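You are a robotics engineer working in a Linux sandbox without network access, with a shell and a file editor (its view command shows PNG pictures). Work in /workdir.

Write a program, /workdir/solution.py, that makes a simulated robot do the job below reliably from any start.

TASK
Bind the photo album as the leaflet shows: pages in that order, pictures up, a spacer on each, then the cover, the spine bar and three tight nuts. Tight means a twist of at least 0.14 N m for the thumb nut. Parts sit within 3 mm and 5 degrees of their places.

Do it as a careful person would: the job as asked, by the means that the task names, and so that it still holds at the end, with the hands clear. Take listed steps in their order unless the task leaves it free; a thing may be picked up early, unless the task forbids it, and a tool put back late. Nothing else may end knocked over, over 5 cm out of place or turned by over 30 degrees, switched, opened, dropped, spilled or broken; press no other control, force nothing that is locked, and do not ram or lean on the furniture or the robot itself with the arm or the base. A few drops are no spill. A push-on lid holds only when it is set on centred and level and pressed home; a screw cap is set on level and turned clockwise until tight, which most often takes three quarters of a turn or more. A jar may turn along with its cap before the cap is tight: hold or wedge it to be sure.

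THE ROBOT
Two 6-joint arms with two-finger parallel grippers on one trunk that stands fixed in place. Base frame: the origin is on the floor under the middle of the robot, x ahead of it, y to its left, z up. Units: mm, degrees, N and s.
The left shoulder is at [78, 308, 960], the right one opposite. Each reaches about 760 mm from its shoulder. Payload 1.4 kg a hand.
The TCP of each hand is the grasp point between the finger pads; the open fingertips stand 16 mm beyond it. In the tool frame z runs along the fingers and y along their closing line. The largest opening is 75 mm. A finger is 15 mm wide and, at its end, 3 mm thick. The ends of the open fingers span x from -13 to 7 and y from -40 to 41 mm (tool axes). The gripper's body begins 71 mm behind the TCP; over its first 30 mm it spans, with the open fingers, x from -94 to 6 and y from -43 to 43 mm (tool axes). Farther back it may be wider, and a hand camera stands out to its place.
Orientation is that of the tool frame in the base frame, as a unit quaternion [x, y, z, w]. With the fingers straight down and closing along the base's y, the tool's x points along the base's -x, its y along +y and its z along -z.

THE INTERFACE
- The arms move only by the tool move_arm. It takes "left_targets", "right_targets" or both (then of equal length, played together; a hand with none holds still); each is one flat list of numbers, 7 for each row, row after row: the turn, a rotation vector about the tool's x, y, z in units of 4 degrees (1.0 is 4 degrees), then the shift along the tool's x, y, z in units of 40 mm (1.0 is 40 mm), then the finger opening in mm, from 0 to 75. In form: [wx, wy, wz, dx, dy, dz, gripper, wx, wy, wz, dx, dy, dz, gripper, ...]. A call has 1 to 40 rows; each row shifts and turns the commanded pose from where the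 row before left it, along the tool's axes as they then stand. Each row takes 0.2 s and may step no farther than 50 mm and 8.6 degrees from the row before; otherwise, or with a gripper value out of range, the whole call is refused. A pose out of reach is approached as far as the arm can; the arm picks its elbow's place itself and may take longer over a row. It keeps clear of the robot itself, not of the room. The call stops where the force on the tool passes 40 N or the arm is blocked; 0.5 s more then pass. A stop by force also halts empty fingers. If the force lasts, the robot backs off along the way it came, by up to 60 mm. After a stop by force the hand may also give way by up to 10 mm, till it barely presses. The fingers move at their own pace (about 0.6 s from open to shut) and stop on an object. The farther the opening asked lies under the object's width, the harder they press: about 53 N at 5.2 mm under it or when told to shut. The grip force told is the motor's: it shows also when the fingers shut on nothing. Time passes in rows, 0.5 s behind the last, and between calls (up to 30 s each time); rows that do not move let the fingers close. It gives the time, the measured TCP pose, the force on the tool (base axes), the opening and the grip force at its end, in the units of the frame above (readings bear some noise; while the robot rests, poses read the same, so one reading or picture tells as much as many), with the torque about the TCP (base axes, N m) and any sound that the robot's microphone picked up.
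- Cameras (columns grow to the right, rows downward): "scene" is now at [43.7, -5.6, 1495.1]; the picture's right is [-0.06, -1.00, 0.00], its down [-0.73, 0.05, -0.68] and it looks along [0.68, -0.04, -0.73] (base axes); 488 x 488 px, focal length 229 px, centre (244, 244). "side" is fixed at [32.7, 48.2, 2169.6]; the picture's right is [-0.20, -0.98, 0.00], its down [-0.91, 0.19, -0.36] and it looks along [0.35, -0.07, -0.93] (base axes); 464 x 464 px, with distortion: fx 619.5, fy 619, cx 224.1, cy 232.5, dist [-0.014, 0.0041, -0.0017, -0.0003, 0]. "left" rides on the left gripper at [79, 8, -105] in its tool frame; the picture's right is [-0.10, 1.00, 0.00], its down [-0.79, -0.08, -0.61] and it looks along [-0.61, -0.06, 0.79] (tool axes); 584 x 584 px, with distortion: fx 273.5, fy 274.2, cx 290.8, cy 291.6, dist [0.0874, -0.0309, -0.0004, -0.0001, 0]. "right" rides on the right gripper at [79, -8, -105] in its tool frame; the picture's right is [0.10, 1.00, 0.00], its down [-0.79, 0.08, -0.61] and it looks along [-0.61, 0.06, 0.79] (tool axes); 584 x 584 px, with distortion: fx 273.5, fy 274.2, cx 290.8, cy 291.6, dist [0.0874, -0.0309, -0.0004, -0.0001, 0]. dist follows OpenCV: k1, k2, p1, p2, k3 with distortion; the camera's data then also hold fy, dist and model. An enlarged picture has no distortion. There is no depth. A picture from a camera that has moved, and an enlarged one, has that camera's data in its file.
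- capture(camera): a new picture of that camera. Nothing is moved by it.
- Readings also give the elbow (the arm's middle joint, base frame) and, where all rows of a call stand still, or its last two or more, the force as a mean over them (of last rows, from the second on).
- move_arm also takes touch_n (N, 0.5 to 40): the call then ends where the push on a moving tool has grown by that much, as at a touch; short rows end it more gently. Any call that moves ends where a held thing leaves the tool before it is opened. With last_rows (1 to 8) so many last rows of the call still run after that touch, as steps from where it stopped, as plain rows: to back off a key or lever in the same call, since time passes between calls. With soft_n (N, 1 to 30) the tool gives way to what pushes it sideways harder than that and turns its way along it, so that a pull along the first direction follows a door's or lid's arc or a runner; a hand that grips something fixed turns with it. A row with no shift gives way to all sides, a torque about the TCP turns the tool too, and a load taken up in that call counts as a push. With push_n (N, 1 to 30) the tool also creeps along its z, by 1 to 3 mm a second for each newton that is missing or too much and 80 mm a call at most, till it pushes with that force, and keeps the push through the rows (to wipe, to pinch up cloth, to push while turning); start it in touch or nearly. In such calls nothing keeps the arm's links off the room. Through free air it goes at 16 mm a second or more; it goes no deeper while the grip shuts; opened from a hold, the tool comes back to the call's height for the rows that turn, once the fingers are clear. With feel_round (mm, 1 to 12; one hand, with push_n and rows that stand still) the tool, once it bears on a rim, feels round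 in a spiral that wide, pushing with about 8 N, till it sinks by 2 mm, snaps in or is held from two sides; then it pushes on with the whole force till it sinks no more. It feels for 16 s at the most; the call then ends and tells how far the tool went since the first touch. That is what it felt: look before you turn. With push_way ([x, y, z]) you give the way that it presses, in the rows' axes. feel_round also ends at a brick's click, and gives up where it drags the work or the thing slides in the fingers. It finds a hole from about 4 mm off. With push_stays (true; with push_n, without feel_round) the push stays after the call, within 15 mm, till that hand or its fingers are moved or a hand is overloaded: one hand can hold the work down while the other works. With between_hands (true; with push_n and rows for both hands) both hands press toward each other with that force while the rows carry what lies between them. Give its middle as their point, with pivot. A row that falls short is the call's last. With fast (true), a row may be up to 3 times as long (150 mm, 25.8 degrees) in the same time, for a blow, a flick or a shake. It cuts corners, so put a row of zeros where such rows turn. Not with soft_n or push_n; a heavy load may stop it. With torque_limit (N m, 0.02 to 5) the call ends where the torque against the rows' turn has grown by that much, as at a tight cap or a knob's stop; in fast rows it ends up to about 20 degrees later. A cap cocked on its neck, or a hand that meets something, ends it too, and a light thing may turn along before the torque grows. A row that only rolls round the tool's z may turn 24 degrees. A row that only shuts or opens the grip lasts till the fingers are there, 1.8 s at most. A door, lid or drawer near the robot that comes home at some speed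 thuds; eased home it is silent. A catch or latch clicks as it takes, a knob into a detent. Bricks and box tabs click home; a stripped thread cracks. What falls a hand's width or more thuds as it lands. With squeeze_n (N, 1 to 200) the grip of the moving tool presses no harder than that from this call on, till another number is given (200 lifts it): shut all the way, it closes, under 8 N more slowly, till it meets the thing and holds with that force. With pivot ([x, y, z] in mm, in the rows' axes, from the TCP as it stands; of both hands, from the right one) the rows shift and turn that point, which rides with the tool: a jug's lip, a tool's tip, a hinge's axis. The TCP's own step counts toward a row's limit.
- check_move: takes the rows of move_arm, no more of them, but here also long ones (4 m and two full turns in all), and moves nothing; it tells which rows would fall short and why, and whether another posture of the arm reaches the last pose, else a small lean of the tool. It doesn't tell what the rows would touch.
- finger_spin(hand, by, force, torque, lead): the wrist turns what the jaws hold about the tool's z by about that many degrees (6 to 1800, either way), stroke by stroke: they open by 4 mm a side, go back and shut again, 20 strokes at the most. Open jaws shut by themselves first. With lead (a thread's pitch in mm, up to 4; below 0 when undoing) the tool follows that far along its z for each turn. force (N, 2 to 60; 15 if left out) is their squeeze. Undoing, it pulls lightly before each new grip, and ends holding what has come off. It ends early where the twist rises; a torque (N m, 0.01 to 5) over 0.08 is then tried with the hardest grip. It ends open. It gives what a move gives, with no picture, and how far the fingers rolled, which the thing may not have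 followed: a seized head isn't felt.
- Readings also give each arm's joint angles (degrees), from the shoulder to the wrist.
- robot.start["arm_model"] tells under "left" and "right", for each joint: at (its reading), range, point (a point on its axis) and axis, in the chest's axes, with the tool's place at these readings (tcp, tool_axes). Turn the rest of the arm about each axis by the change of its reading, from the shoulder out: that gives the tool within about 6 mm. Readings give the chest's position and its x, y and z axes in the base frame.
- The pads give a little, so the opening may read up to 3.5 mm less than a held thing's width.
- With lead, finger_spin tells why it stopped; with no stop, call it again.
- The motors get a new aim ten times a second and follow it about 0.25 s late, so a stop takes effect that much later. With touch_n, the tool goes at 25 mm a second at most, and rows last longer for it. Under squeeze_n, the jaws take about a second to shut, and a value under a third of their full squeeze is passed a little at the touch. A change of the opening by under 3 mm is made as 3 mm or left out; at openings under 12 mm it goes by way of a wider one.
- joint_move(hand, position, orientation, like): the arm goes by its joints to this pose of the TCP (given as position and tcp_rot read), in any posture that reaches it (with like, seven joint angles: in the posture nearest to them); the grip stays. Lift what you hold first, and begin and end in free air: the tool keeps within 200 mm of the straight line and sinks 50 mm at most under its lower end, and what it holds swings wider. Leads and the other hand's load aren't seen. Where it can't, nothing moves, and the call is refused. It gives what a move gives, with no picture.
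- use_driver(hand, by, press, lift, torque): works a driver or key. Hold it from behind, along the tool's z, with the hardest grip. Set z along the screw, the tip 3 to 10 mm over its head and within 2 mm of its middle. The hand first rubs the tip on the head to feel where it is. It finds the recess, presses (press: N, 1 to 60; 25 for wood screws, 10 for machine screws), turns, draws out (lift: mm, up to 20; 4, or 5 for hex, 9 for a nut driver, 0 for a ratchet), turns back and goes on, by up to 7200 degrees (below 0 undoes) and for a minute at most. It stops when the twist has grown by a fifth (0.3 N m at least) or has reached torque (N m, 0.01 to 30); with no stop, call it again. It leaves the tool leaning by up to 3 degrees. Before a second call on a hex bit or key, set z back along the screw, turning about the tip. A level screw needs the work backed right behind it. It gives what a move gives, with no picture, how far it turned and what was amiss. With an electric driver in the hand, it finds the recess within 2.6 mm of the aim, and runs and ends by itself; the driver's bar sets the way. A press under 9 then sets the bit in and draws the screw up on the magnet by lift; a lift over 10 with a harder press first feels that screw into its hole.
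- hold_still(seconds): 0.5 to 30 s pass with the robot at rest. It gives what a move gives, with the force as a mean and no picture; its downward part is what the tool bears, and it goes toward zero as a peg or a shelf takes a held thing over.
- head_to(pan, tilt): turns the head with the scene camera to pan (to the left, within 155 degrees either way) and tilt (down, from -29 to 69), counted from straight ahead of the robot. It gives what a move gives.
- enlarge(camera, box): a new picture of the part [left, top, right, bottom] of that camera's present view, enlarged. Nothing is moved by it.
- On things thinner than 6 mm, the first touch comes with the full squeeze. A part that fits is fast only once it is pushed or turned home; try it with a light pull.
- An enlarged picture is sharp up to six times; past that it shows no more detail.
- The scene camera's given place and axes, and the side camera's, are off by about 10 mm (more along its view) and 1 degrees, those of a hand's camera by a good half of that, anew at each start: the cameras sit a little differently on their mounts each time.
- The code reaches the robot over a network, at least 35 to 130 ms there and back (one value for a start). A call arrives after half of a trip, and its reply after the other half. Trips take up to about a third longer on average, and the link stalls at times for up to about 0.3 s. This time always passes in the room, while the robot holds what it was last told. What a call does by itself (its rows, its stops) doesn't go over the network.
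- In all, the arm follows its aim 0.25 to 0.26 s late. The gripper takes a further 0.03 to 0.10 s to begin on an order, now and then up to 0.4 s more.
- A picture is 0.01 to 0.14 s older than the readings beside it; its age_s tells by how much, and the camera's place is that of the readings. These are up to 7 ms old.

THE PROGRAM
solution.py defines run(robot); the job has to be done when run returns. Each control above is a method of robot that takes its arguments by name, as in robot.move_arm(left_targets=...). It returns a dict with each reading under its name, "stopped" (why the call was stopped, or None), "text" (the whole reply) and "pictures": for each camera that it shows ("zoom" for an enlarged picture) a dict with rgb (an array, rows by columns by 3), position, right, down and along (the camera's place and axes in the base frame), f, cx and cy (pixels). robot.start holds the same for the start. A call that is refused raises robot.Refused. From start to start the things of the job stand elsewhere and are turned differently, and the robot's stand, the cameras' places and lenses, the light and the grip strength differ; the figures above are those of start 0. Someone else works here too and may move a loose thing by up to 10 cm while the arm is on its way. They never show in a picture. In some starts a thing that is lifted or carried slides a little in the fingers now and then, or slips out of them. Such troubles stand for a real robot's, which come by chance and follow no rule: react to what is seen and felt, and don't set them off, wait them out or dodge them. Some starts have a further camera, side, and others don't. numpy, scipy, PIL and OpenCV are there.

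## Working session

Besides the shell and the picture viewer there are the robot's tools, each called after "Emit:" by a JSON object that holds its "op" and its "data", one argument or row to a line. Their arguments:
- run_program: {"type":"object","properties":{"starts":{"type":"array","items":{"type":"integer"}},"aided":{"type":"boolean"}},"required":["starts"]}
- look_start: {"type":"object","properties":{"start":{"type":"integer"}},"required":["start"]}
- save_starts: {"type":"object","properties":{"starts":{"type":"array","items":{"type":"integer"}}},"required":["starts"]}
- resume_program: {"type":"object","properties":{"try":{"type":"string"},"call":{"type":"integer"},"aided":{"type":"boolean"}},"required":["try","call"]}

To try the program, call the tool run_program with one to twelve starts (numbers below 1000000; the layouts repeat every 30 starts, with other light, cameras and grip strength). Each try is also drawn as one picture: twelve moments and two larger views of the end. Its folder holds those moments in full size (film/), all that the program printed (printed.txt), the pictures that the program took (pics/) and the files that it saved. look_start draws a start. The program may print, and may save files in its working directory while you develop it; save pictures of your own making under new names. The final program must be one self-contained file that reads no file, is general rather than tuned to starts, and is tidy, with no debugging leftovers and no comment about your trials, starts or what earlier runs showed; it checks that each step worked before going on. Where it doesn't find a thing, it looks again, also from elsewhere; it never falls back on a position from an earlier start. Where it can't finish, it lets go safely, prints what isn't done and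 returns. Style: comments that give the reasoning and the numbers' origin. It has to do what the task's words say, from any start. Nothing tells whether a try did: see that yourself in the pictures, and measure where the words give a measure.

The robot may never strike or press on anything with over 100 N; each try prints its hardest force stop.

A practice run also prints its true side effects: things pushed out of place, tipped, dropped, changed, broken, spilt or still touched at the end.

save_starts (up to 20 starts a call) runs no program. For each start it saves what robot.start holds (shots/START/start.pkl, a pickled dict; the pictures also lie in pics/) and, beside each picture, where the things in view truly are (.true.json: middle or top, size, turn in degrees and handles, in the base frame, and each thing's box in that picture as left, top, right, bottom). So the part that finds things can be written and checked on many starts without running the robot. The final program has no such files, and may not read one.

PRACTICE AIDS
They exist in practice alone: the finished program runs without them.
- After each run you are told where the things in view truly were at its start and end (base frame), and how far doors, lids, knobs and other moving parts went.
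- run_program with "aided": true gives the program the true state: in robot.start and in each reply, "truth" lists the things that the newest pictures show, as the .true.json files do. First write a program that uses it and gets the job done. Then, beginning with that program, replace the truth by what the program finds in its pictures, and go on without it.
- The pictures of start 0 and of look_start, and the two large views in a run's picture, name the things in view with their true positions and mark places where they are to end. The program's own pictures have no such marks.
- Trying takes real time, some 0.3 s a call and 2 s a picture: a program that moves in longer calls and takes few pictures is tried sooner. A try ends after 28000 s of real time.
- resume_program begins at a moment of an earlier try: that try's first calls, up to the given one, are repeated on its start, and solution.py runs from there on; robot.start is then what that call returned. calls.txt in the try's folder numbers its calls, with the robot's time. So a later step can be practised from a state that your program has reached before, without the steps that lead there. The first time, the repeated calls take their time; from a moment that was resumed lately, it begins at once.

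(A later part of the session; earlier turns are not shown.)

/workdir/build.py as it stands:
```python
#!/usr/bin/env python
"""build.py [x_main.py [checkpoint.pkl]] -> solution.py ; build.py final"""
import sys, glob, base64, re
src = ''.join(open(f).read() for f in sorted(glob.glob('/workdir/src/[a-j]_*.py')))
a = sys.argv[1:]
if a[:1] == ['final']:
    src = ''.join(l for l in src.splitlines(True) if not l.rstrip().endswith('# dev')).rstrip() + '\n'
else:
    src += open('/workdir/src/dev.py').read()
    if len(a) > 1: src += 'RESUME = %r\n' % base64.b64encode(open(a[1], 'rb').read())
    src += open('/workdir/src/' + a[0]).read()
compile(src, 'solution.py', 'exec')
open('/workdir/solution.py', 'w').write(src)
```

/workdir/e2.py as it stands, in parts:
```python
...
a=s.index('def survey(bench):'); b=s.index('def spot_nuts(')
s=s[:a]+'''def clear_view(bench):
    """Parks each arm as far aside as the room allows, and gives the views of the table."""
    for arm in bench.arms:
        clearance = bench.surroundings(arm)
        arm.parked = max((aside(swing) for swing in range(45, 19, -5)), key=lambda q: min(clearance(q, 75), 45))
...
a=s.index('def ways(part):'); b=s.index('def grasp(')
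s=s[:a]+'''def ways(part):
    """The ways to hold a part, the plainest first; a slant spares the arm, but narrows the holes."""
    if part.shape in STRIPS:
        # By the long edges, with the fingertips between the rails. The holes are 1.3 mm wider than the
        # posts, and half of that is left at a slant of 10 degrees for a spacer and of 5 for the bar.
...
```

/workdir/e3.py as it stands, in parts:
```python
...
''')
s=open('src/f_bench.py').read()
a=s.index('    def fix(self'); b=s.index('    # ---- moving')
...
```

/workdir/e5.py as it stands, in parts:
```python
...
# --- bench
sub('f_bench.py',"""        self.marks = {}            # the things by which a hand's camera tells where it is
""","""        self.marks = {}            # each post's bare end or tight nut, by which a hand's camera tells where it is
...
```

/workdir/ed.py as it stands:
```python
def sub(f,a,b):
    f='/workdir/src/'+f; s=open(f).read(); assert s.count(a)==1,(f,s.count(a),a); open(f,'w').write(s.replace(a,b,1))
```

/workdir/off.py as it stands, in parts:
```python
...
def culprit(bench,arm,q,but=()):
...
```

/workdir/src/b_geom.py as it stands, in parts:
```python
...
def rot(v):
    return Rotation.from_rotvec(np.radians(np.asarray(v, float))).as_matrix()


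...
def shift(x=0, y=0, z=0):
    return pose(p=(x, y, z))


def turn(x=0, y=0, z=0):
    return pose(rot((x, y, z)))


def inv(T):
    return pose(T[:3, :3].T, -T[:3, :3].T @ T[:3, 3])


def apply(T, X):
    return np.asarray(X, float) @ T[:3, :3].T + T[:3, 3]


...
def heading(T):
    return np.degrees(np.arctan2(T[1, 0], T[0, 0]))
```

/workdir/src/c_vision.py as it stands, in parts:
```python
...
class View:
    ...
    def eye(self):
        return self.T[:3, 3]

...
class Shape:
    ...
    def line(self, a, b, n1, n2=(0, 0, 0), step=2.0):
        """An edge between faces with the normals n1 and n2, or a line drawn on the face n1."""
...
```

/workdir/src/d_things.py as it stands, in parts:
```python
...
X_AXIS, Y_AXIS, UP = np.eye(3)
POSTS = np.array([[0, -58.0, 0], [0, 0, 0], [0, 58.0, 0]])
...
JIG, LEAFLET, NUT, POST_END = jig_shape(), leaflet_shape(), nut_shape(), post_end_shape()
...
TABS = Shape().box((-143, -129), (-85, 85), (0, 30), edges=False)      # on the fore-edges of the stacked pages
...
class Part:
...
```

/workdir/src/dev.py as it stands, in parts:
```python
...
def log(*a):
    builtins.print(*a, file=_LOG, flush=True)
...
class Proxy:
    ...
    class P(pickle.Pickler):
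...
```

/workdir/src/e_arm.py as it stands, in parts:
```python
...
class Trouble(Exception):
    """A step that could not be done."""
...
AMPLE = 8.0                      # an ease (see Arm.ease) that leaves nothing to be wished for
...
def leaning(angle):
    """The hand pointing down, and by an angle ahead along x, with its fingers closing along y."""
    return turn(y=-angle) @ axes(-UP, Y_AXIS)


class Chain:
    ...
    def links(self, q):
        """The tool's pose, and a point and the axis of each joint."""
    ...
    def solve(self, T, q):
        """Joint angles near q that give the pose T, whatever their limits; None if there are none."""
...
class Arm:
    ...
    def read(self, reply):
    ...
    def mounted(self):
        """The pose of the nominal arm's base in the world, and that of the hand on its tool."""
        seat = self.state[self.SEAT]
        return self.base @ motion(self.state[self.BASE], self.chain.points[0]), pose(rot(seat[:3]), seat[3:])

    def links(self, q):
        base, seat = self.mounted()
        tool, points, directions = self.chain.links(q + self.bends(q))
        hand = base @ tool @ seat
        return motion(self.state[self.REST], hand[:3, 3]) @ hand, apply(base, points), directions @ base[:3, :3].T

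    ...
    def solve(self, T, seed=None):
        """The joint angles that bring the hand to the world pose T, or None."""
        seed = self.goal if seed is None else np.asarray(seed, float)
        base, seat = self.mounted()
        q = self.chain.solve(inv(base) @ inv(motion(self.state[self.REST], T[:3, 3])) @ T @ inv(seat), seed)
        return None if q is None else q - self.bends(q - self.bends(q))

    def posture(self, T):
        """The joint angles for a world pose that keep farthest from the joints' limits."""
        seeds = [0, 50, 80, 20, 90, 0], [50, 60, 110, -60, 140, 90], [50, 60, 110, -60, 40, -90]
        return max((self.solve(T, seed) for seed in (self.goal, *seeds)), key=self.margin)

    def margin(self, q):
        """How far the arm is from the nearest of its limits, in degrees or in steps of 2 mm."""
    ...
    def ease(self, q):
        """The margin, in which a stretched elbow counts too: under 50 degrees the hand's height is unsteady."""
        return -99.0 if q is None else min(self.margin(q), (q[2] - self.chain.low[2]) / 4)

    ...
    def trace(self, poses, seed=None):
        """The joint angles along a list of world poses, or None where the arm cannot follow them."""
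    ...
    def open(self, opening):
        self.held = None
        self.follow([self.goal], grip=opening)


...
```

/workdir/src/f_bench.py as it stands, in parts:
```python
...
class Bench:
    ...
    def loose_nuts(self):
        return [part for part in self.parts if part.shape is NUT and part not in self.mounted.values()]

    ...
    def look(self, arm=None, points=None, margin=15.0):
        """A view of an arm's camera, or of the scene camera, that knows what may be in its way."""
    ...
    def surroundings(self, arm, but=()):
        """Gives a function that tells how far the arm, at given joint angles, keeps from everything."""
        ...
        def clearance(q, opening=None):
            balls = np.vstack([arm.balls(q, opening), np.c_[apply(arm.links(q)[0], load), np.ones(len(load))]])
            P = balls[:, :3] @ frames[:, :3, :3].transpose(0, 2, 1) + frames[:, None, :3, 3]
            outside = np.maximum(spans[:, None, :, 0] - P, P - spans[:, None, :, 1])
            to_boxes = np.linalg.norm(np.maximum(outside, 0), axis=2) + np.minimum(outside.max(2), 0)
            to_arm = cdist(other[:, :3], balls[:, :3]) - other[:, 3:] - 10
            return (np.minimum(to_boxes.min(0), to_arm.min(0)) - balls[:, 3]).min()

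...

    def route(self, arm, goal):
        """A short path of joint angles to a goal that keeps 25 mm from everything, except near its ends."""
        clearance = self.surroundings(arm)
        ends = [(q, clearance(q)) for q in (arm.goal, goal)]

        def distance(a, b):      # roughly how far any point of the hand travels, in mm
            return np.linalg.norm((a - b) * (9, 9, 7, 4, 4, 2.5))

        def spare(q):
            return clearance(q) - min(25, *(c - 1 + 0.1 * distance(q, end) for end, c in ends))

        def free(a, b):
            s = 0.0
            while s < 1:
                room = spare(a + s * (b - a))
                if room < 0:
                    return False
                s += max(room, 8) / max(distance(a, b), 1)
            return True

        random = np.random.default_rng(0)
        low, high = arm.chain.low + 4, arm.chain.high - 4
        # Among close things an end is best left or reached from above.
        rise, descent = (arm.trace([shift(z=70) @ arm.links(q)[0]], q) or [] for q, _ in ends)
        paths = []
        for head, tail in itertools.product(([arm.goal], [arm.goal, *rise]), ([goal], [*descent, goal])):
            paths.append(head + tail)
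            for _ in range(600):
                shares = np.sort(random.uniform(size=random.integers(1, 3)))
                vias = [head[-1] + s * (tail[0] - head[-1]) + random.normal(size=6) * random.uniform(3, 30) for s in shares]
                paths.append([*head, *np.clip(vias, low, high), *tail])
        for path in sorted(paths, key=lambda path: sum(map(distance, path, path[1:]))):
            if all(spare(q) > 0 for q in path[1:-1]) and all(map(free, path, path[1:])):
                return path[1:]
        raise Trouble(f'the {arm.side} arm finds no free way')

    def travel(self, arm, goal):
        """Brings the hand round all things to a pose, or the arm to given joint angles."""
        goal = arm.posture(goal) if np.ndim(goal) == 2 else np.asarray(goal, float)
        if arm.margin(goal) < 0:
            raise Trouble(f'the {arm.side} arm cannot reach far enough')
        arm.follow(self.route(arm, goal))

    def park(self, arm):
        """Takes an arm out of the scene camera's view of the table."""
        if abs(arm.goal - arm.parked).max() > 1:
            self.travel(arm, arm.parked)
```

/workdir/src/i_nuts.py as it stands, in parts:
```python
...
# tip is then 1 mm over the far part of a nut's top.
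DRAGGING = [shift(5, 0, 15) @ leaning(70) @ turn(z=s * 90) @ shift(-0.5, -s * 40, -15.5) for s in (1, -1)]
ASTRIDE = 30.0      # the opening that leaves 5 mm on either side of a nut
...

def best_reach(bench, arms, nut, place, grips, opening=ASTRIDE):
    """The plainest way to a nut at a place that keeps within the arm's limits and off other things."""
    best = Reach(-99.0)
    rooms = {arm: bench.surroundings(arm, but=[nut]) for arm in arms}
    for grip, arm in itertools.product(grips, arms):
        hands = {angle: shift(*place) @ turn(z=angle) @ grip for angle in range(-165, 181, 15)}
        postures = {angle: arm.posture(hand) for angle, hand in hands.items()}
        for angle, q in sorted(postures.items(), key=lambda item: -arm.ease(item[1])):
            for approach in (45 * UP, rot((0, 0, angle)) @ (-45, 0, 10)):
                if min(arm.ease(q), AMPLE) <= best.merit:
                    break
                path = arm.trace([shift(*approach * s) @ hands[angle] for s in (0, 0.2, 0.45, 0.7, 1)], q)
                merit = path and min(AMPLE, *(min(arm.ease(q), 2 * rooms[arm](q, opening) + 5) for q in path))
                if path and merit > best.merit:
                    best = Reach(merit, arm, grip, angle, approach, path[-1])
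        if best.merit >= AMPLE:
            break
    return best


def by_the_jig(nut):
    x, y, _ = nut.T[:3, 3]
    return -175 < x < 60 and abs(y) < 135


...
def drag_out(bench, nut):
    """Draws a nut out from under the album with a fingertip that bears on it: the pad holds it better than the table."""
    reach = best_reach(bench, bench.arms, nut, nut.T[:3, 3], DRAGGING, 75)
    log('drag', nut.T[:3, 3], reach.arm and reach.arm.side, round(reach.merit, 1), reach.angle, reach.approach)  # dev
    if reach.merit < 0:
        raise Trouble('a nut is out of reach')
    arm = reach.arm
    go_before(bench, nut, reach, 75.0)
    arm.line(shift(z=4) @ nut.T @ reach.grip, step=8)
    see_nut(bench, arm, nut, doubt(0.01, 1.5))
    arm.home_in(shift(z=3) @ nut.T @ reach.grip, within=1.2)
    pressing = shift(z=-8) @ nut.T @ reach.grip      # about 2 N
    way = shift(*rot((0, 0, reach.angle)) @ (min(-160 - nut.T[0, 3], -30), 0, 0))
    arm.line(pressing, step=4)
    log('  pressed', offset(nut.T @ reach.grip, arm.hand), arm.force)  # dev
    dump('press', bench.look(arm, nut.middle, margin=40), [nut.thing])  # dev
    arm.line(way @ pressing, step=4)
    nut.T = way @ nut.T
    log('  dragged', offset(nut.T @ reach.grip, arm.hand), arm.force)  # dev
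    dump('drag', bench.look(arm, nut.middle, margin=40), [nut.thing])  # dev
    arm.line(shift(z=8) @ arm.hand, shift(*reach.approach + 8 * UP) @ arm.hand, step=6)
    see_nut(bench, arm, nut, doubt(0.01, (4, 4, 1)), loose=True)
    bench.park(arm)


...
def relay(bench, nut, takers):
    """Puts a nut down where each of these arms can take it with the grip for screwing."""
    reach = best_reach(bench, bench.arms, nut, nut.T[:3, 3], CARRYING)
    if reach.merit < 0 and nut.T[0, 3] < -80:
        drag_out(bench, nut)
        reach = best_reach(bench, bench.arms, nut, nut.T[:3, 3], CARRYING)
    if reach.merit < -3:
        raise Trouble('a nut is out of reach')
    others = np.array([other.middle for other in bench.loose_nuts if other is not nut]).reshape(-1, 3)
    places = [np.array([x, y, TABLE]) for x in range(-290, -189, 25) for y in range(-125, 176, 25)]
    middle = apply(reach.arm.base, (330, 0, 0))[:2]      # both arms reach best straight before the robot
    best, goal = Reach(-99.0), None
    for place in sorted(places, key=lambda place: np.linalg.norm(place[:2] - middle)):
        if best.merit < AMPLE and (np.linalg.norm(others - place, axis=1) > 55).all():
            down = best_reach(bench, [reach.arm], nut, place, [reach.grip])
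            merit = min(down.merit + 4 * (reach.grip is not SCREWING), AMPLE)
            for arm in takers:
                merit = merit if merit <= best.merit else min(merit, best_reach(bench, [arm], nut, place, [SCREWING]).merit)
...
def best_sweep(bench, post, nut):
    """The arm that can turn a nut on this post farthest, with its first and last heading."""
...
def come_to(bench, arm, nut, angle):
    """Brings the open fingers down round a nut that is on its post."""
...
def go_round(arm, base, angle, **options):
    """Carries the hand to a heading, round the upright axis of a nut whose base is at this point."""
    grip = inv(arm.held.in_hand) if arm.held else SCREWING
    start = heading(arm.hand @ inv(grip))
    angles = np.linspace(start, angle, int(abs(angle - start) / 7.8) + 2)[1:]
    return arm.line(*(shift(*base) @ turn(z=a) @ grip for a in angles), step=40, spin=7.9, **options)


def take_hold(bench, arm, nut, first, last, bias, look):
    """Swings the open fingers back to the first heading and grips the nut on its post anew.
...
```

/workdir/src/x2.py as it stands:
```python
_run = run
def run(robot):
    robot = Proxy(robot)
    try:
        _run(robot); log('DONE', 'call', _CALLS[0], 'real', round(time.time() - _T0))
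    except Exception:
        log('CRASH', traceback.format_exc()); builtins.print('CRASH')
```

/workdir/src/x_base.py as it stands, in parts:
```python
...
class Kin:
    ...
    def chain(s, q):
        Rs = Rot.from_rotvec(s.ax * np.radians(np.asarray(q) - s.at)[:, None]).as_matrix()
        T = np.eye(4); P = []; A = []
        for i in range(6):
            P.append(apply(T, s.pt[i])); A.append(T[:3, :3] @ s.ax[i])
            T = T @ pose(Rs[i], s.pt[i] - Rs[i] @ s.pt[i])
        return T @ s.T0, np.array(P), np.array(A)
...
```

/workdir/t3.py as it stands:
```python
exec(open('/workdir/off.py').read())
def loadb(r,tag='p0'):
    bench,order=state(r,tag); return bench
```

```bash
cd /workdir; cat >> src/dev.py <<'E'
def truth(bench, arm, nut):
    if 'truth' in bench.robot.start:
        bench.look(arm, nut.middle, margin=12)
        log('  TRUTH', [(t['centre'], t['yaw'], t['tilt']) for t in bench.robot.last.get('truth', []) if 'nut' in t['name']])
def verify(bench):
    if 'truth' not in bench.robot.start: return
    for k in range(3):
        nut = bench.mounted[k]; arm, first, last = best_sweep(bench, POSTS[k], nut)
        log('=== VERIFY', k)
        come_to(bench, arm, nut, (first + last) / 2)
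        for limit in (0.08, 0.14, 0.2):
            take_hold(bench, arm, nut, first, last, np.zeros(3), False)
            base, begin, t0 = nut.T[:3, 3].copy(), heading(nut.T), arm.torque
            stopped = go_round(arm, base - 2 * UP, last, torque_limit=limit)
            log('verify', limit, stopped, round(begin - heading(nut.T)), t0, arm.torque, arm.force)
            arm.open(ASTRIDE); nut.T = shift(*base); truth(bench, arm, nut)
        arm.line(shift(z=30) @ arm.hand, step=8); bench.park(arm)
E
sed -i 's/shift(-0.5, -s \* 40, -15.5)/shift(-0.5, s * 40, -15.5)/' src/i_nuts.py
cat > t.py <<'E'
exec(open('/workdir/t3.py').read())
print([apply(g,[(0.5,-40,15.5),(0.5,40,15.5)]) for g in DRAGGING])
for r in ('034_start68','034_start88','034_start64','034_start83'):
  for tag in ('p0','p14'):
    try: b=loadb(r,tag)
    except Exception: continue
    if tag=='p14': b.fixtures['tabs']=Part('tabs',TABS,np.eye(4))
    nut=b.loose_nuts[0] if r[-2:]=='83' else [n for n in b.loose_nuts if by_the_jig(n)][0]
    if r[-2:]=='83': nut.T=shift(-117.5,-44.8,-40)
    t=time.time(); d=best_reach(b,b.arms,nut,nut.T[:3,3],DRAGGING,75)
    print(r,tag,nut.T[:3,3],'drag',d.arm and d.arm.side,round(d.merit,1),d.angle,d.approach,round(time.time()-t))
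    if d.merit>-3:
        d.arm.opening=75; t=time.time()
        try: print('   route',len(b.route(d.arm,d.posture)),round(time.time()-t,1))
        except Trouble as e: print('   ',e)
E
python t.py
```

```text
[array([[ 5.  ,  0.  , 15.  ],
       [32.36,  0.  , 90.18]]), array([[32.36, -0.  , 90.18],
       [ 5.  ,  0.  , 15.  ]])]
034_start68 p0 [-97.89   7.43 -39.99] drag left 4.0 0 [-45.   0.  10.] 2
   route 3 35.7
034_start68 p14 [-97.89   7.43 -39.99] drag right 2.9 0 [-45.   0.  10.] 2
    the right arm finds no free way
034_start88 p0 [-98.2   47.12 -39.98] drag left 8.0 0 [-45.   0.  10.] 0
   route 2 18.8
034_start88 p14 [-98.2   47.12 -39.98] drag left 8.0 0 [-45.   0.  10.] 0
    the left arm finds no free way
034_start64 p0 [-124.53   13.36  -40.  ] drag right 2.8 75 [-11.65 -43.47  10.  ] 2
    the right arm finds no free way
034_start64 p14 [-124.53   13.36  -40.  ] drag left -1.8 -75 [-11.65  43.47  10.  ] 1
    the left arm finds no free way
034_start83 p0 [-117.5  -44.8  -40. ] drag left 4.1 -75 [-11.65  43.47  10.  ] 2
    the left arm finds no free way
034_start83 p14 [-117.5  -44.8  -40. ] drag left -10.1 0 [ 0.  0. 45.] 2
```

```bash
cd /workdir; cat > t.py <<'E'
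exec(open('/workdir/t3.py').read())
def G(lean,s,roll=90): return shift(5,0,15)@leaning(lean)@turn(z=s*roll)@shift(-0.5,s*40,-15.5)
for r,tag,p in (('034_start68','p0',(-98,7)),('034_start68','p14',(-98,7)),('034_start88','p0',(-98,47)),('034_start88','p14',(-98,47)),('034_start83','p14',(-117.5,-44.8)),('034_start83','p14',(-98,-55)),('034_start83','p14',(-98,55)),('034_start77','p14',(-98,-55)),('034_start77','p14',(-98,55)),('034_start64','p14',(-124,13))):
    b=loadb(r,tag)
    if tag=='p14': b.fixtures['tabs']=Part('tabs',TABS,np.eye(4))
    b.parts=[n for n in b.parts if n.shape is not NUT]
    out=[]
    for arm in b.arms:
        room=b.surroundings(arm)
        for lean in (55,62,70,76):
            for s in (1,-1):
                for h in range(-45,46,15):
                    H=shift(*p,-40)@turn(z=h)@G(lean,s); q=arm.posture(H)
                    if arm.ease(q)<0: continue
                    path=arm.trace([shift(*rot((0,0,h))@(-62*k,0,10*k))@H for k in (0,.2,.45,.7,1)],q)
                    if path: out.append((round(min(AMPLE,*(min(arm.ease(q),2*room(q,75)+5) for q in path)),1),arm.side[0],lean,s,h,round(min(map(arm.ease,path))),round(min(room(q,75) for q in path),1)))
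    print(r,tag,p,inv(b.left.base)[:2,3].round()); print('    ',[tuple(map(lambda v: v if isinstance(v,str) else float(v),o)) for o in sorted(out,key=lambda o:-o[0])[:4]])
E
python t.py
```

```text
034_start68 p0 (-98, 7) [495.   9.]
     [(6.0, 'l', 62.0, 1.0, 0.0, 8.0, 0.5), (6.0, 'r', 62.0, -1.0, 0.0, 7.0, 0.5), (4.1, 'l', 62.0, 1.0, -15.0, 5.0, -0.4), (4.1, 'r', 62.0, -1.0, 15.0, 5.0, -0.4)]
034_start68 p14 (-98, 7) [495.   9.]
     [(-1.1, 'l', 62.0, 1.0, 0.0, 6.0, -3.0), (-1.1, 'r', 62.0, -1.0, 0.0, 7.0, -3.0), (-2.0, 'l', 62.0, 1.0, -15.0, 4.0, -3.5), (-2.0, 'r', 62.0, -1.0, 15.0, 5.0, -3.5)]
034_start88 p0 (-98, 47) [584. 105.]
     [(8.0, 'l', 70.0, 1.0, 0.0, 9.0, 5.2), (8.0, 'l', 76.0, 1.0, 15.0, 13.0, 3.9), (8.0, 'r', 70.0, -1.0, 30.0, 16.0, 2.8), (8.0, 'r', 70.0, -1.0, 45.0, 18.0, 1.8)]
034_start88 p14 (-98, 47) [584. 105.]
     [(8.0, 'l', 70.0, 1.0, 0.0, 9.0, 4.4), (8.0, 'r', 70.0, -1.0, 30.0, 16.0, 2.2), (4.8, 'r', 76.0, 1.0, 0.0, 5.0, 4.2), (0.8, 'r', 70.0, -1.0, 45.0, 18.0, -2.1)]
034_start83 p14 (-117.5, -44.8) [510.  58.]
     [(7.2, 'r', 55.0, -1.0, 0.0, 8.0, 1.1), (7.0, 'l', 55.0, 1.0, -15.0, 8.0, 1.0), (7.0, 'r', 55.0, -1.0, 15.0, 7.0, 1.0), (4.3, 'r', 62.0, -1.0, 45.0, 4.0, -0.3)]
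034_start83 p14 (-98, -55) [510.  58.]
     [(-1.1, 'r', 62.0, -1.0, 0.0, 3.0, -3.0), (-2.0, 'r', 62.0, -1.0, 15.0, 2.0, -3.5), (-7.1, 'l', 62.0, 1.0, -30.0, 6.0, -6.1), (-8.5, 'l', 62.0, 1.0, -45.0, 6.0, -6.7)]
034_start83 p14 (-98, 55) [510.  58.]
     [(-1.1, 'l', 62.0, 1.0, 0.0, 5.0, -3.0), (-2.0, 'l', 62.0, 1.0, -15.0, 3.0, -3.5), (-2.6, 'l', 70.0, 1.0, 15.0, 2.0, -3.8), (-7.1, 'r', 62.0, -1.0, 30.0, 5.0, -6.1)]
034_start77 p14 (-98, -55) [583.  16.]
     [(8.0, 'r', 70.0, -1.0, 0.0, 16.0, 4.4), (7.1, 'l', 76.0, -1.0, 0.0, 7.0, 4.2), (6.4, 'r', 70.0, -1.0, 15.0, 8.0, 0.7), (4.3, 'r', 76.0, -1.0, 0.0, 4.0, 4.2)]
034_start77 p14 (-98, 55) [583.  16.]
     [(8.0, 'l', 70.0, 1.0, 0.0, 16.0, 4.4), (6.4, 'l', 70.0, 1.0, -15.0, 9.0, 0.7), (5.5, 'r', 76.0, 1.0, 0.0, 6.0, 4.2), (5.0, 'l', 76.0, 1.0, 0.0, 5.0, 4.2)]
034_start64 p14 (-124, 13) [492. -51.]
     [(8.0, 'r', 55.0, -1.0, 0.0, 8.0, 4.0), (8.0, 'r', 55.0, -1.0, 30.0, 9.0, 1.9), (7.1, 'l', 55.0, 1.0, -30.0, 7.0, 1.9), (7.0, 'l', 55.0, 1.0, 0.0, 7.0, 4.0)]
```

```bash
cd /workdir; cat > e8.py <<'E'
from ed import sub
sub('i_nuts.py','''leaning(70) @ turn(z=s * 90) @ shift(-0.5, s * 40, -15.5) for s in (1, -1)]''','''leaning(lean) @ turn(z=s * 90) @ shift(-0.5, s * 40, -15.5) for lean in (70, 62, 55) for s in (1, -1)]''')
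sub('i_nuts.py','''grips, opening=ASTRIDE):''','''grips, opening=ASTRIDE, swing=180, run_up=45):''')
sub('i_nuts.py','range(-165, 181, 15)','range(-swing, swing + 1, 15)')
sub('i_nuts.py','for approach in (45 * UP, rot((0, 0, angle)) @ (-45, 0, 10)):','for approach in (run_up * UP, rot((0, 0, angle)) @ (-run_up, 0, 10)):')
sub('i_nuts.py','''DRAGGING, 75)''','''DRAGGING, opening=75, swing=30, run_up=62)''')
sub('i_nuts.py','''    if reach.merit < 0:
        raise Trouble('a nut is out of reach')
    arm = reach.arm
    go_before''','''    if reach.merit < -3:
        raise Trouble('a nut is out of reach')
    arm = reach.arm
    go_before''')
sub('i_nuts.py','''shift(*reach.approach + 8 * UP) @ arm.hand, step=6)''','''shift(*reach.approach / 3 + 15 * UP) @ arm.hand, step=6)''')
E
python e8.py
cat > t.py <<'E'
exec(open('/workdir/t3.py').read())
for r in ('034_start68','034_start88','034_start64','034_start83'):
  for tag in ('p0','p14'):
    try: b=loadb(r,tag)
    except Exception: continue
    if tag=='p14': b.fixtures['tabs']=Part('tabs',TABS,np.eye(4))
    nut=b.loose_nuts[0] if r[-2:]=='83' else [n for n in b.loose_nuts if by_the_jig(n)][0]
    if r[-2:]=='83': nut.T=shift(-117.5,-44.8,-40)
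    t=time.time(); d=best_reach(b,b.arms,nut,nut.T[:3,3],DRAGGING,75,30,62)
    print(r,tag,nut.T[:3,3],'drag',d.arm and d.arm.side,round(d.merit,1),d.angle,d.approach,[d.grip is g for g in DRAGGING].index(True),round(time.time()-t))
    if d.merit>-3:
        d.arm.opening=75; t=time.time()
        try: print('   route',len(b.route(d.arm,d.posture)),round(time.time()-t,1))
        except Trouble as e: print('   ',e)
        way=shift(*rot((0,0,d.angle))@(min(-160-nut.T[0,3],-30),0,0)); H=way@shift(*nut.T[:3,3])@turn(z=d.angle)@d.grip
        print('   end margins',[round(d.arm.margin(d.arm.solve(T,d.posture)),1) for T in (shift(z=-8)@H,H,shift(*d.approach/3+15*UP)@H,shift(z=30)@H)])
E
python t.py
```

```text
034_start68 p0 [-97.89   7.43 -39.99] drag left 5.8 0 [-62.   0.  10.] 2 1
   route 2 30.3
   end margins [np.float64(3.6), np.float64(5.1), np.float64(3.1), np.float64(14.1)]
034_start68 p14 [-97.89   7.43 -39.99] drag right -1.3 0 [-62.   0.  10.] 3 1
    the right arm finds no free way
   end margins [np.float64(2.5), np.float64(4.1), np.float64(2.5), np.float64(13.4)]
034_start88 p0 [-98.2   47.12 -39.98] drag left 8.0 0 [-62.   0.  10.] 0 0
   route 2 16.8
   end margins [np.float64(4.4), np.float64(6.4), np.float64(6.4), np.float64(16.0)]
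034_start88 p14 [-98.2   47.12 -39.98] drag left 8.0 0 [-62.   0.  10.] 0 0
   route 2 15.4
   end margins [np.float64(4.2), np.float64(6.1), np.float64(6.0), np.float64(15.8)]
034_start64 p0 [-124.53   13.36  -40.  ] drag left 8.0 -30 [-53.69  31.    10.  ] 4 1
   route 2 4.5
   end margins [np.float64(9.3), np.float64(11.9), np.float64(13.6), np.float64(23.2)]
034_start64 p14 [-124.53   13.36  -40.  ] drag right 8.0 0 [-62.   0.  10.] 5 1
   route 2 9.5
   end margins [np.float64(12.5), np.float64(14.5), np.float64(13.3), np.float64(24.3)]
034_start83 p0 [-117.5  -44.8  -40. ] drag left 8.0 -15 [-59.89  16.05  10.  ] 4 1
   route 2 4.9
   end margins [np.float64(9.7), np.float64(11.8), np.float64(11.3), np.float64(21.9)]
034_start83 p14 [-117.5  -44.8  -40. ] drag right 7.2 0 [-62.   0.  10.] 5 1
   route 2 4.4
   end margins [np.float64(8.3), np.float64(10.8), np.float64(11.8), np.float64(22.1)]
```

```bash
cd /workdir; cat > e9.py <<'E'
from ed import sub
sub('f_bench.py','''        rise, descent = (arm.trace([shift(z=70) @ arm.links(q)[0]], q) or [] for q, _ in ends)
''','''        rise, descent = (arm.trace([shift(-15, 0, 80) @ arm.links(q)[0]], q) or [] for q, _ in ends)
        ends += [(q, max(clearance(q), 12)) for q in rise + descent]
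''')
E
python e9.py; python t.py | grep -v margins
```

```text
034_start68 p0 [-97.89   7.43 -39.99] drag left 5.8 0 [-62.   0.  10.] 2 1
   route 2 8.4
034_start68 p14 [-97.89   7.43 -39.99] drag right -1.3 0 [-62.   0.  10.] 3 1
    the right arm finds no free way
034_start88 p0 [-98.2   47.12 -39.98] drag left 8.0 0 [-62.   0.  10.] 0 0
   route 2 6.8
034_start88 p14 [-98.2   47.12 -39.98] drag left 8.0 0 [-62.   0.  10.] 0 0
   route 2 12.6
034_start64 p0 [-124.53   13.36  -40.  ] drag left 8.0 -30 [-53.69  31.    10.  ] 4 1
   route 2 4.7
034_start64 p14 [-124.53   13.36  -40.  ] drag right 8.0 0 [-62.   0.  10.] 5 1
   route 3 9.5
034_start83 p0 [-117.5  -44.8  -40. ] drag left 8.0 -15 [-59.89  16.05  10.  ] 4 1
   route 2 5.1
034_start83 p14 [-117.5  -44.8  -40. ] drag right 7.2 0 [-62.   0.  10.] 5 1
   route 2 6.1
```

```bash
cd /workdir; cat > t.py <<'E'
exec(open('/workdir/t3.py').read())
for tag in ('p0','p14'):
    b=loadb('034_start68',tag)
    if tag=='p14': b.fixtures['tabs']=Part('tabs',TABS,np.eye(4))
    nut=[n for n in b.loose_nuts if by_the_jig(n)][0]
    d=best_reach(b,b.arms,nut,nut.T[:3,3],DRAGGING,75,30,62); a=d.arm; a.opening=75
    cl=b.surroundings(a); up=a.trace([shift(-15,0,80)@a.links(d.posture)[0]],d.posture); print(d.posture,up,a.goal,cl(a.goal))
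    if up:
        for s in np.linspace(0,1,6):
            q=d.posture+s*(up[0]-d.posture); print(round(s,1),round(cl(q),1),round(np.linalg.norm((q-d.posture)*(9,9,7,4,4,2.5))),culprit(b,a,q)[:1])
        print([round(cl(up[0]+s*(a.goal-up[0]))) for s in np.linspace(0,1,12)])
E
python t.py
```

```text
[ 65.68  39.86 123.17 -17.79 144.55 -42.11] [array([ 67.74,  24.6 , 122.31,   0.65, 145.78, -39.27])] [-45.   5. 105.  78.  90. -45.] 72.13813501910136
0.0 24.2 0 [(np.float64(15.3), 'jig', -141, array([-145.,   12.,    7.,    2.]))]
0.2 27.4 31 [(np.float64(27.4), 'jig', -149, array([-147.,    0.,   23.,    2.]))]
0.4 27.5 63 [(np.float64(27.5), 'trunk', -6, array([-349.,   69.,  299.,   44.]))]
0.6 26.1 94 [(np.float64(26.1), 'trunk', -6, array([-354.,   74.,  311.,   44.]))]
0.8 25.4 126 [(np.float64(25.4), 'trunk', -5, array([-347.,   53.,  292.,   44.]))]
1.0 22.6 157 [(np.float64(22.6), 'trunk', -5, array([-351.,   57.,  305.,   44.]))]
[23, 65, 70, 72, 72, 72, 72, 72, 72, 72, 72, 72]
[ 68.06  43.55 114.41 -11.7  145.69 -43.44] [array([ 70.01,  29.86, 113.43,   5.28, 146.82, -40.65])] [-45.   5. 105.  78.  90. -45.] 54.48497215620648
0.0 17.0 0 [(np.float64(-0.8), 'cover', -141, array([-130.,    3.,   35.,    2.]))]
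0.2 13.4 28 [(np.float64(2.1), 'tabs', -148, array([-147.,   14.,   23.,    2.]))]
0.4 16.1 57 [(np.float64(9.5), 'tabs', -148, array([-150.,   15.,   39.,    2.]))]
0.6 15.9 85 [(np.float64(15.9), 'trunk', -7, array([-365.,  -94.,  334.,   44.]))]
0.8 13.8 114 [(np.float64(13.8), 'trunk', -6, array([-358.,  -71.,  316.,   44.]))]
1.0 11.3 142 [(np.float64(11.3), 'trunk', -6, array([-362.,  -77.,  327.,   44.]))]
[11, 32, 40, 46, 52, 59, 68, 70, 70, 70, 70, 54]
```

```bash
cd /workdir; cat > e9.py <<'E'
from ed import sub
s=open('src/f_bench.py').read(); a=s.index('    def route'); b=s.index('    def travel')
open('src/f_bench.py','w').write(s[:a]+'''    def route(self, arm, goal):
        """A short path of joint angles to a goal; but for its ends it keeps 25 mm from everything, or else 9."""
        clearance = self.surroundings(arm)
        ends = [(q, clearance(q)) for q in (arm.goal, goal)]

        def distance(a, b):      # roughly how far any point of the hand travels, in mm
            return np.linalg.norm((a - b) * (9, 9, 7, 4, 4, 2.5))

        def spare(q, wanted):
            return clearance(q) - min(wanted, *(c - 1 + 0.004 * wanted * distance(q, end) for end, c in ends))

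        @functools.cache
        def free(a, b, wanted):
            a, b, s = np.array(a), np.array(b), 0.0
            while s < 1:
                room = spare(a + s * (b - a), wanted)
                if room < 0:
                    return False
                s += max(room, 8) / max(distance(a, b), 1)
            return True

        random = np.random.default_rng(0)
        low, high = arm.chain.low + 4, arm.chain.high - 4
        # Among close things an end is best left or reached from above.
        rise, descent = (arm.trace([shift(-15, 0, 80) @ arm.links(q)[0]], q) or [] for q, _ in ends)
        paths = []
        for head, tail in itertools.product(([arm.goal], [arm.goal, *rise]), ([goal], [*descent, goal])):
            paths.append(head + tail)
            for _ in range(400):
                shares = np.sort(random.uniform(size=random.integers(1, 3)))
                vias = [head[-1] + s * (tail[0] - head[-1]) + random.normal(size=6) * random.uniform(3, 30) for s in shares]
                paths.append([*head, *np.clip(vias, low, high), *tail])
        paths.sort(key=lambda path: sum(map(distance, path, path[1:])))
        for wanted, path in itertools.product((25, 9), paths):
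            # The last leg fails most often, so it is tried first.
            if all(free(tuple(b), tuple(a), wanted) for a, b in reversed(list(itertools.pairwise(path)))):
                return path[1:]
        raise Trouble(f'the {arm.side} arm finds no free way')

'''+s[b:])
E
python e9.py; cat > t.py <<'E'
exec(open('/workdir/t3.py').read())
for r in ('034_start68','034_start88','034_start64','034_start83'):
  for tag in ('p0','p14'):
    try: b=loadb(r,tag)
    except Exception: continue
    if tag=='p14': b.fixtures['tabs']=Part('tabs',TABS,np.eye(4))
    nut=b.loose_nuts[0] if r[-2:]=='83' else [n for n in b.loose_nuts if by_the_jig(n)][0]
    if r[-2:]=='83': nut.T=shift(-117.5,-44.8,-40)
    d=best_reach(b,b.arms,nut,nut.T[:3,3],DRAGGING,75,30,62)
    if d.merit>-3:
        d.arm.opening=75; t=time.time()
        try:
            p=b.route(d.arm,d.posture); cl=b.surroundings(d.arm); P=[d.arm.goal]+p
            print(r,tag,'   route',len(p),round(time.time()-t,1),[round(min(cl(a+s*(c-a)) for s in np.linspace(0,1,40))) for a,c in zip(P,P[1:])])
        except Trouble as e: print('   ',e)
E
python t.py; cat > src/x8.py <<'E'
def stack(*a): raise KeyError('enough')
E
cat src/x2.py >> src/x8.py; python build.py x8.py
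```

```text
034_start68 p0    route 2 2.2 [54, 9]
034_start68 p14    route 2 2.7 [11, 11]
034_start88 p0    route 2 0.8 [52, 22]
034_start88 p14    route 2 0.9 [43, 17]
034_start64 p0    route 2 0.5 [51, 24]
034_start64 p14    route 3 1.3 [38, 38, 16]
034_start83 p0    route 2 0.6 [60, 24]
034_start83 p14    route 2 1.0 [26, 14]
```

Emit:
{"op": "run_program", "data": {
  "starts": [68,88,75,64],
  "aided": true
}}

```text
start 68: the program ran to its end; ended at 330 s after 150 calls; force stops 0; side effects: none; picture: runs/038_start68/film.png
truly, at the start (base frame, mm): purple album page middle [420.0, -245.0, 824.0], turned 90.0 degrees; spacer strip middle [430.0, 173.0, 756.0], turned -90.0 degrees; blue album page middle [420.0, -347.0, 824.0], turned 90.0 degrees; spacer strip middle [430.0, 217.0, 756.0], turned -90.0 degrees; green album page middle [420.0, -177.0, 824.0], turned 90.0 degrees; spacer strip middle [430.0, 261.0, 756.0], turned -90.0 degrees; yellow album page middle [420.0, -313.0, 824.0], turned 90.0 degrees; spacer strip middle [430.0, 305.0, 756.0], turned -90.0 degrees; orange album page middle [420.0, -381.0, 824.0], turned 90.0 degrees; spacer strip middle [430.0, 349.0, 756.0], turned -90.0 degrees; red album page middle [420.0, -211.0, 824.0], turned 90.0 degrees; spacer strip middle [430.0, 393.0, 756.0], turned -90.0 degrees; album front cover middle [420.0, -280.0, 818.0], turned 90.0 degrees; spine bar middle [430.0, 437.0, 758.0], turned -90.0 degrees; thumb nut middle [296.0, 311.0, 747.0], turned 70.0 degrees; thumb nut middle [248.0, 252.0, 747.0], turned 44.0 degrees
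truly, at the end (base frame, mm): purple album page middle [420.0, -245.0, 824.0], turned 90.0 degrees; spacer strip middle [430.0, 173.0, 756.0], turned -90.0 degrees; blue album page middle [420.0, -347.0, 824.0], turned 90.0 degrees; spacer strip middle [430.0, 217.0, 756.0], turned -90.0 degrees; green album page middle [420.0, -177.0, 824.0], turned 90.0 degrees; spacer strip middle [430.0, 261.0, 756.0], turned -90.0 degrees; yellow album page middle [420.0, -313.0, 824.0], turned 90.0 degrees; spacer strip middle [430.0, 305.0, 756.0], turned -90.0 degrees; orange album page middle [420.0, -381.0, 824.0], turned 90.0 degrees; spacer strip middle [430.0, 349.0, 756.0], turned -90.0 degrees; red album page middle [420.0, -211.0, 824.0], turned 90.0 degrees; spacer strip middle [430.0, 393.0, 756.0], turned -90.0 degrees; album front cover middle [420.0, -280.0, 818.0], turned 90.0 degrees; spine bar middle [430.0, 437.0, 758.0], turned -90.0 degrees; thumb nut middle [296.0, 311.0, 747.0], turned 70.0 degrees; thumb nut middle [395.0, 18.0, 747.0], turned 58.0 degrees
Trying again: a nut is not where it should be.
Trying again: a nut is not where it should be.
Trying again: a nut is not where it should be.
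Going on, though a nut is not where it should be.
CRASH

start 88: the program ran to its end; ended at 95 s after 66 calls; force stops 0; side effects: album back is still touched; picture: runs/038_start88/film.png
truly, at the start (base frame, mm): purple album page middle [520.0, -145.0, 824.0], turned 90.0 degrees; spacer strip middle [530.0, 273.0, 756.0], turned -90.0 degrees; blue album page middle [520.0, -247.0, 824.0], turned 90.0 degrees; spacer strip middle [530.0, 317.0, 756.0], turned -90.0 degrees; green album page middle [520.0, -77.0, 824.0], turned 90.0 degrees; spacer strip middle [530.0, 361.0, 756.0], turned -90.0 degrees; yellow album page middle [520.0, -213.0, 824.0], turned 90.0 degrees; spacer strip middle [530.0, 405.0, 756.0], turned -90.0 degrees; orange album page middle [520.0, -281.0, 824.0], turned 90.0 degrees; spacer strip middle [530.0, 449.0, 756.0], turned -90.0 degrees; red album page middle [520.0, -111.0, 824.0], turned 90.0 degrees; spacer strip middle [530.0, 493.0, 756.0], turned -90.0 degrees; album front cover middle [520.0, -180.0, 818.0], turned 90.0 degrees; spine bar middle [530.0, 537.0, 758.0], turned -90.0 degrees; thumb nut middle [426.0, 627.0, 747.0], turned -85.0 degrees; thumb nut middle [417.0, 56.0, 747.0], turned -145.0 degrees
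truly, at the end (base frame, mm): purple album page middle [520.0, -145.0, 824.0], turned 90.0 degrees; spacer strip middle [530.0, 273.0, 756.0], turned -90.0 degrees; blue album page middle [520.0, -247.0, 824.0], turned 90.0 degrees; spacer strip middle [530.0, 317.0, 756.0], turned -90.0 degrees; green album page middle [520.0, -77.0, 824.0], turned 90.0 degrees; spacer strip middle [530.0, 361.0, 756.0], turned -90.0 degrees; yellow album page middle [520.0, -213.0, 824.0], turned 90.0 degrees; spacer strip middle [530.0, 405.0, 756.0], turned -90.0 degrees; orange album page middle [520.0, -281.0, 824.0], turned 90.0 degrees; spacer strip middle [530.0, 449.0, 756.0], turned -90.0 degrees; red album page middle [520.0, -111.0, 824.0], turned 90.0 degrees; spacer strip middle [530.0, 493.0, 756.0], turned -90.0 degrees; album front cover middle [520.0, -180.0, 818.0], turned 90.0 degrees; spine bar middle [530.0, 537.0, 758.0], turned -90.0 degrees; thumb nut middle [495.0, 158.0, 747.0], turned -92.0 degrees; thumb nut middle [426.0, 627.0, 747.0], turned -85.0 degrees
Trying again: a nut is not where it should be.
Giving up, as 75.1 is not a number from 0 to 75. Not done: page (1 of 14 parts), spacer (2 of 14 parts), page (3 of 14 parts), spacer (4 of 14 parts), page (5 of 14 parts), spacer (6 of 14 parts), page (7 of 14 parts), spacer (8 of 14 parts), page (9 of 14 parts), spacer (10 of 14 parts), page (11 of 14 parts), spacer (12 of 14 parts), cover (13 of 14 parts), spine bar (14 of 14 parts), screwing on the right nut, screwing on the middle nut, screwing on the left nut, checking the right nut, checking the middle nut, checking the left nut.
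CRASH

start 75: the program ran to its end; ended at 397 s after 167 calls; force stops 0; side effects: none; picture: runs/038_start75/film.png
truly, at the start (base frame, mm): purple album page middle [470.0, -295.0, 824.0], turned 90.0 degrees; spacer strip middle [480.0, 123.0, 756.0], turned -90.0 degrees; blue album page middle [470.0, -397.0, 824.0], turned 90.0 degrees; spacer strip middle [480.0, 167.0, 756.0], turned -90.0 degrees; green album page middle [470.0, -227.0, 824.0], turned 90.0 degrees; spacer strip middle [480.0, 211.0, 756.0], turned -90.0 degrees; yellow album page middle [470.0, -363.0, 824.0], turned 90.0 degrees; spacer strip middle [480.0, 255.0, 756.0], turned -90.0 degrees; orange album page middle [470.0, -431.0, 824.0], turned 90.0 degrees; spacer strip middle [480.0, 299.0, 756.0], turned -90.0 degrees; red album page middle [470.0, -261.0, 824.0], turned 90.0 degrees; spacer strip middle [480.0, 343.0, 756.0], turned -90.0 degrees; album front cover middle [470.0, -330.0, 818.0], turned 90.0 degrees; spine bar middle [480.0, 387.0, 758.0], turned -90.0 degrees; thumb nut middle [348.0, 300.0, 747.0], turned 97.0 degrees; thumb nut middle [583.0, -1.0, 747.0], turned 143.0 degrees
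truly, at the end (base frame, mm): purple album page middle [470.0, -295.0, 824.0], turned 90.0 degrees; spacer strip middle [480.0, 123.0, 756.0], turned -90.0 degrees; blue album page middle [470.0, -397.0, 824.0], turned 90.0 degrees; spacer strip middle [480.0, 167.0, 756.0], turned -90.0 degrees; green album page middle [470.0, -227.0, 824.0], turned 90.0 degrees; spacer strip middle [480.0, 211.0, 756.0], turned -90.0 degrees; yellow album page middle [470.0, -363.0, 824.0], turned 90.0 degrees; spacer strip middle [480.0, 255.0, 756.0], turned -90.0 degrees; orange album page middle [470.0, -431.0, 824.0], turned 90.0 degrees; spacer strip middle [480.0, 299.0, 756.0], turned -90.0 degrees; red album page middle [470.0, -261.0, 824.0], turned 90.0 degrees; spacer strip middle [480.0, 343.0, 756.0], turned -90.0 degrees; album front cover middle [470.0, -330.0, 818.0], turned 90.0 degrees; spine bar middle [480.0, 387.0, 758.0], turned -90.0 degrees; thumb nut middle [348.0, 300.0, 747.0], turned 97.0 degrees; thumb nut middle [583.0, -1.0, 747.0], turned 143.0 degrees
Trying again: a nut is not where it should be.
Trying again: a nut is not where it should be.
Trying again: a nut is not where it should be.
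Going on, though a nut is not where it should be.
CRASH

start 64: the program ran to its end; ended at 104 s after 73 calls; force stops 0; side effects: none; picture: runs/038_start64/film.png
truly, at the start (base frame, mm): purple album page middle [420.0, -295.0, 824.0], turned 90.0 degrees; spacer strip middle [430.0, 123.0, 756.0], turned -90.0 degrees; blue album page middle [420.0, -397.0, 824.0], turned 90.0 degrees; spacer strip middle [430.0, 167.0, 756.0], turned -90.0 degrees; green album page middle [420.0, -227.0, 824.0], turned 90.0 degrees; spacer strip middle [430.0, 211.0, 756.0], turned -90.0 degrees; yellow album page middle [420.0, -363.0, 824.0], turned 90.0 degrees; spacer strip middle [430.0, 255.0, 756.0], turned -90.0 degrees; orange album page middle [420.0, -431.0, 824.0], turned 90.0 degrees; spacer strip middle [430.0, 299.0, 756.0], turned -90.0 degrees; red album page middle [420.0, -261.0, 824.0], turned 90.0 degrees; spacer strip middle [430.0, 343.0, 756.0], turned -90.0 degrees; album front cover middle [420.0, -330.0, 818.0], turned 90.0 degrees; spine bar middle [430.0, 387.0, 758.0], turned -90.0 degrees; thumb nut middle [369.0, -26.0, 747.0], turned -79.0 degrees; thumb nut middle [305.0, -98.0, 747.0], turned 162.0 degrees
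truly, at the end (base frame, mm): purple album page middle [420.0, -295.0, 824.0], turned 90.0 degrees; spacer strip middle [430.0, 123.0, 756.0], turned -90.0 degrees; blue album page middle [420.0, -397.0, 824.0], turned 90.0 degrees; spacer strip middle [430.0, 167.0, 756.0], turned -90.0 degrees; green album page middle [420.0, -227.0, 824.0], turned 90.0 degrees; spacer strip middle [430.0, 211.0, 756.0], turned -90.0 degrees; yellow album page middle [420.0, -363.0, 824.0], turned 90.0 degrees; spacer strip middle [430.0, 255.0, 756.0], turned -90.0 degrees; orange album page middle [420.0, -431.0, 824.0], turned 90.0 degrees; spacer strip middle [430.0, 299.0, 756.0], turned -90.0 degrees; red album page middle [420.0, -261.0, 824.0], turned 90.0 degrees; spacer strip middle [430.0, 343.0, 756.0], turned -90.0 degrees; album front cover middle [420.0, -330.0, 818.0], turned 90.0 degrees; spine bar middle [430.0, 387.0, 758.0], turned -90.0 degrees; thumb nut middle [301.0, 11.0, 747.0], turned -39.0 degrees; thumb nut middle [305.0, -98.0, 747.0], turned 162.0 degrees
CRASH
```

```bash
cd /workdir; for s in 68 88 75; do ./lg 038_start$s | awk '/CHECKPOINT ready/{f=1} f' | grep -v "^  File\|^    [a-z~^]\|   in " | head -20 | cut -c1-200; done
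```

```text
CHECKPOINT ready call 45 real 67
nuts [(array([-198.,  300.]), np.float64(0.62)), (array([-246.,  242.]), np.float64(0.61))]
  locate nut [0.52] [-0.    0.    0.    0.49 -0.3  -0.  ] [0.01 0.01 0.01 0.24 0.24 0.1 ] #44
  locate nut [0.57] [ 0.    0.   -0.    0.54 -0.86 -0.  ] [0.01 0.01 0.01 0.22 0.22 0.1 ] #45
  fix left 0.61 [ 0.09 -0.21 -0.05  0.38  0.43  1.06] [0.14 0.14 0.14 0.43 0.27 0.29] #46
nuts [(array([-100.,    8.]), np.float64(0.55))]
  locate nut [0.6] [ 0.   -0.   -0.    2.04 -0.6   0.01] [0.01 0.01 0.01 0.25 0.12 0.1 ] #47
NUTS [array([-197.51,  299.7 ,  -40.  ]), array([-245.46,  241.14,  -40.  ]), array([-97.96,   7.4 , -39.99])]
drag [-97.96   7.4  -39.99] left 6.0 0 [-62.   0.  10.]
  fix left 0.63 [ 0.56 -0.1   0.72  1.98  1.72  1.04] [0.08 0.08 0.06 0.21 0.12 0.22] #48
  locate nut [0.6] [-0.    0.01 -0.   -1.56  0.42  0.44] [0.29 0.29 0.01 1.2  0.72 1.07] #49
  locate nut [0.] [0. 0. 0. 0. 0. 0.] [0.01 0.01 0.01 1.5  1.5  1.5 ] #50
TROUBLE Traceback (most recent call last):
                                 ~~~~~~~~~~^^^^^^^
<run_path>.Trouble: a nut is not where it should be
 #51
nuts [(array([-246.,  242.]), np.float64(0.62)), (array([-198.,  300.]), np.float64(0.62))]
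  locate nut [0.56] [ 0.    0.   -0.    0.55 -0.85 -0.  ] [0.01 0.01 0.01 0.22 0.22 0.1 ] #52
  locate nut [0.52] [-0.    0.    0.    0.55 -0.28 -0.  ] [0.01 0.01 0.01 0.24 0.25 0.1 ] #53
  fix left 0.59 [ 0.03 -0.07 -0.05 -0.4  -0.08 -0.15] [0.12 0.13 0.13 0.38 0.26 0.28] #54
CHECKPOINT ready call 44 real 65
nuts [(array([-176.,  -54.]), np.float64(0.56)), (array([-168.,  514.]), np.float64(0.54))]
  locate nut [0.49] [-0.   -0.   -0.   -0.15  0.61 -0.  ] [0.01 0.01 0.01 0.36 0.34 0.1 ] #44
  locate nut [0.5] [ 0.   -0.   -0.    0.63  1.34  0.  ] [0.01 0.01 0.01 0.33 0.34 0.1 ] #45
  fix left 0.62 [-0.02 -0.12 -0.07 -0.04 -0.05  0.71] [0.14 0.15 0.13 0.46 0.26 0.32] #46
nuts [(array([-104.,   48.]), np.float64(0.56)), (array([-186.,  -44.]), np.float64(0.43))]
  locate nut [0.62] [ 0.    0.   -0.    5.77 -0.98  0.02] [0.01 0.01 0.01 0.24 0.1  0.1 ] #47
NUTS [array([-176.15,  -53.39,  -40.  ]), array([-167.37,  515.34,  -40.  ]), array([-98.23,  47.02, -39.98])]
drag [-98.23  47.02 -39.98] left 8.0 0 [-62.   0.  10.]
  fix left 0.72 [ 0.18 -0.18  0.15  0.76  0.67  1.75] [0.07 0.07 0.06 0.24 0.15 0.22] #48
  locate nut [0.61] [-0.01  0.02 -0.   -0.77 -0.16 -0.02] [0.29 0.29 0.01 1.33 0.81 0.99] #49
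  locate nut [0.] [0. 0. 0. 0. 0. 0.] [0.01 0.01 0.01 1.5  1.5  1.5 ] #50
TROUBLE Traceback (most recent call last):
                                 ~~~~~~~~~~^^^^^^^
<run_path>.Trouble: a nut is not where it should be
 #51
CRASH Traceback (most recent call last):
             ~~~~~~~~~~~~~~~~~~^^^^^^
           ~~~~~~~~~~~~^^
Refused: 75.1 is not a number from 0 to 75
CHECKPOINT ready call 48 real 70
nuts [(array([-226.,  130.]), np.float64(0.6)), (array([-196.,  340.]), np.float64(0.59)), (array([48., 40.]), np.float64(0.22))]
  locate nut [0.5] [-0.   -0.    0.    0.4  -0.88 -0.  ] [0.01 0.01 0.01 0.24 0.2  0.1 ] #45
  locate nut [0.52] [ 0.    0.    0.    0.91 -0.63 -0.  ] [0.01 0.01 0.01 0.24 0.21 0.1 ] #46
  locate nut [0.12] [-0.   -0.   -0.    0.08  0.42  0.  ] [0.01 0.01 0.01 0.96 0.59 0.1 ] #47
  fix left 0.63 [ 0.07 -0.16 -0.01  0.29  1.19  0.36] [0.14 0.14 0.13 0.47 0.25 0.32] #48
nuts []
  fix right 0.55 [-0.02  0.   -0.04  0.01 -0.82  0.44] [0.14 0.15 0.13 0.44 0.25 0.33] #49
nuts []
  fix left 0.64 [ 0.11  0.08  0.03 -0.73  0.52 -0.62] [0.11 0.15 0.13 0.46 0.48 0.56] #50
nuts [(array([42., 38.]), np.float64(0.46))]
  locate nut [0.53] [ 0.   -0.    0.   -3.61  1.36 -0.  ] [0.01 0.01 0.01 0.13 0.18 0.1 ] #51
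NUTS [array([-225.6 ,  129.12,  -40.  ]), array([-195.09,  339.37,  -40.  ]), array([ 38.39,  39.36, -40.  ])]
relay [ 38.39  39.36 -40.  ] right 2.1 45 18 [ 0.  0. 45.] -> [-215.   50.  -40.] 8.0 75
  fix right 0.61 [-0.17  0.2  -0.02 -2.31 -1.78 -3.16] [0.11 0.16 0.13 0.15 0.07 0.15] #52
  locate nut [0.] [0. 0. 0. 0. 0. 0.] [0.3  0.3  0.01 4.   4.   2.  ] #53
TROUBLE Traceback (most recent call last):
                                 ~~~~~~~~~~^^^^^^^
<run_path>.Trouble: a nut is not where it should be
 #54
```

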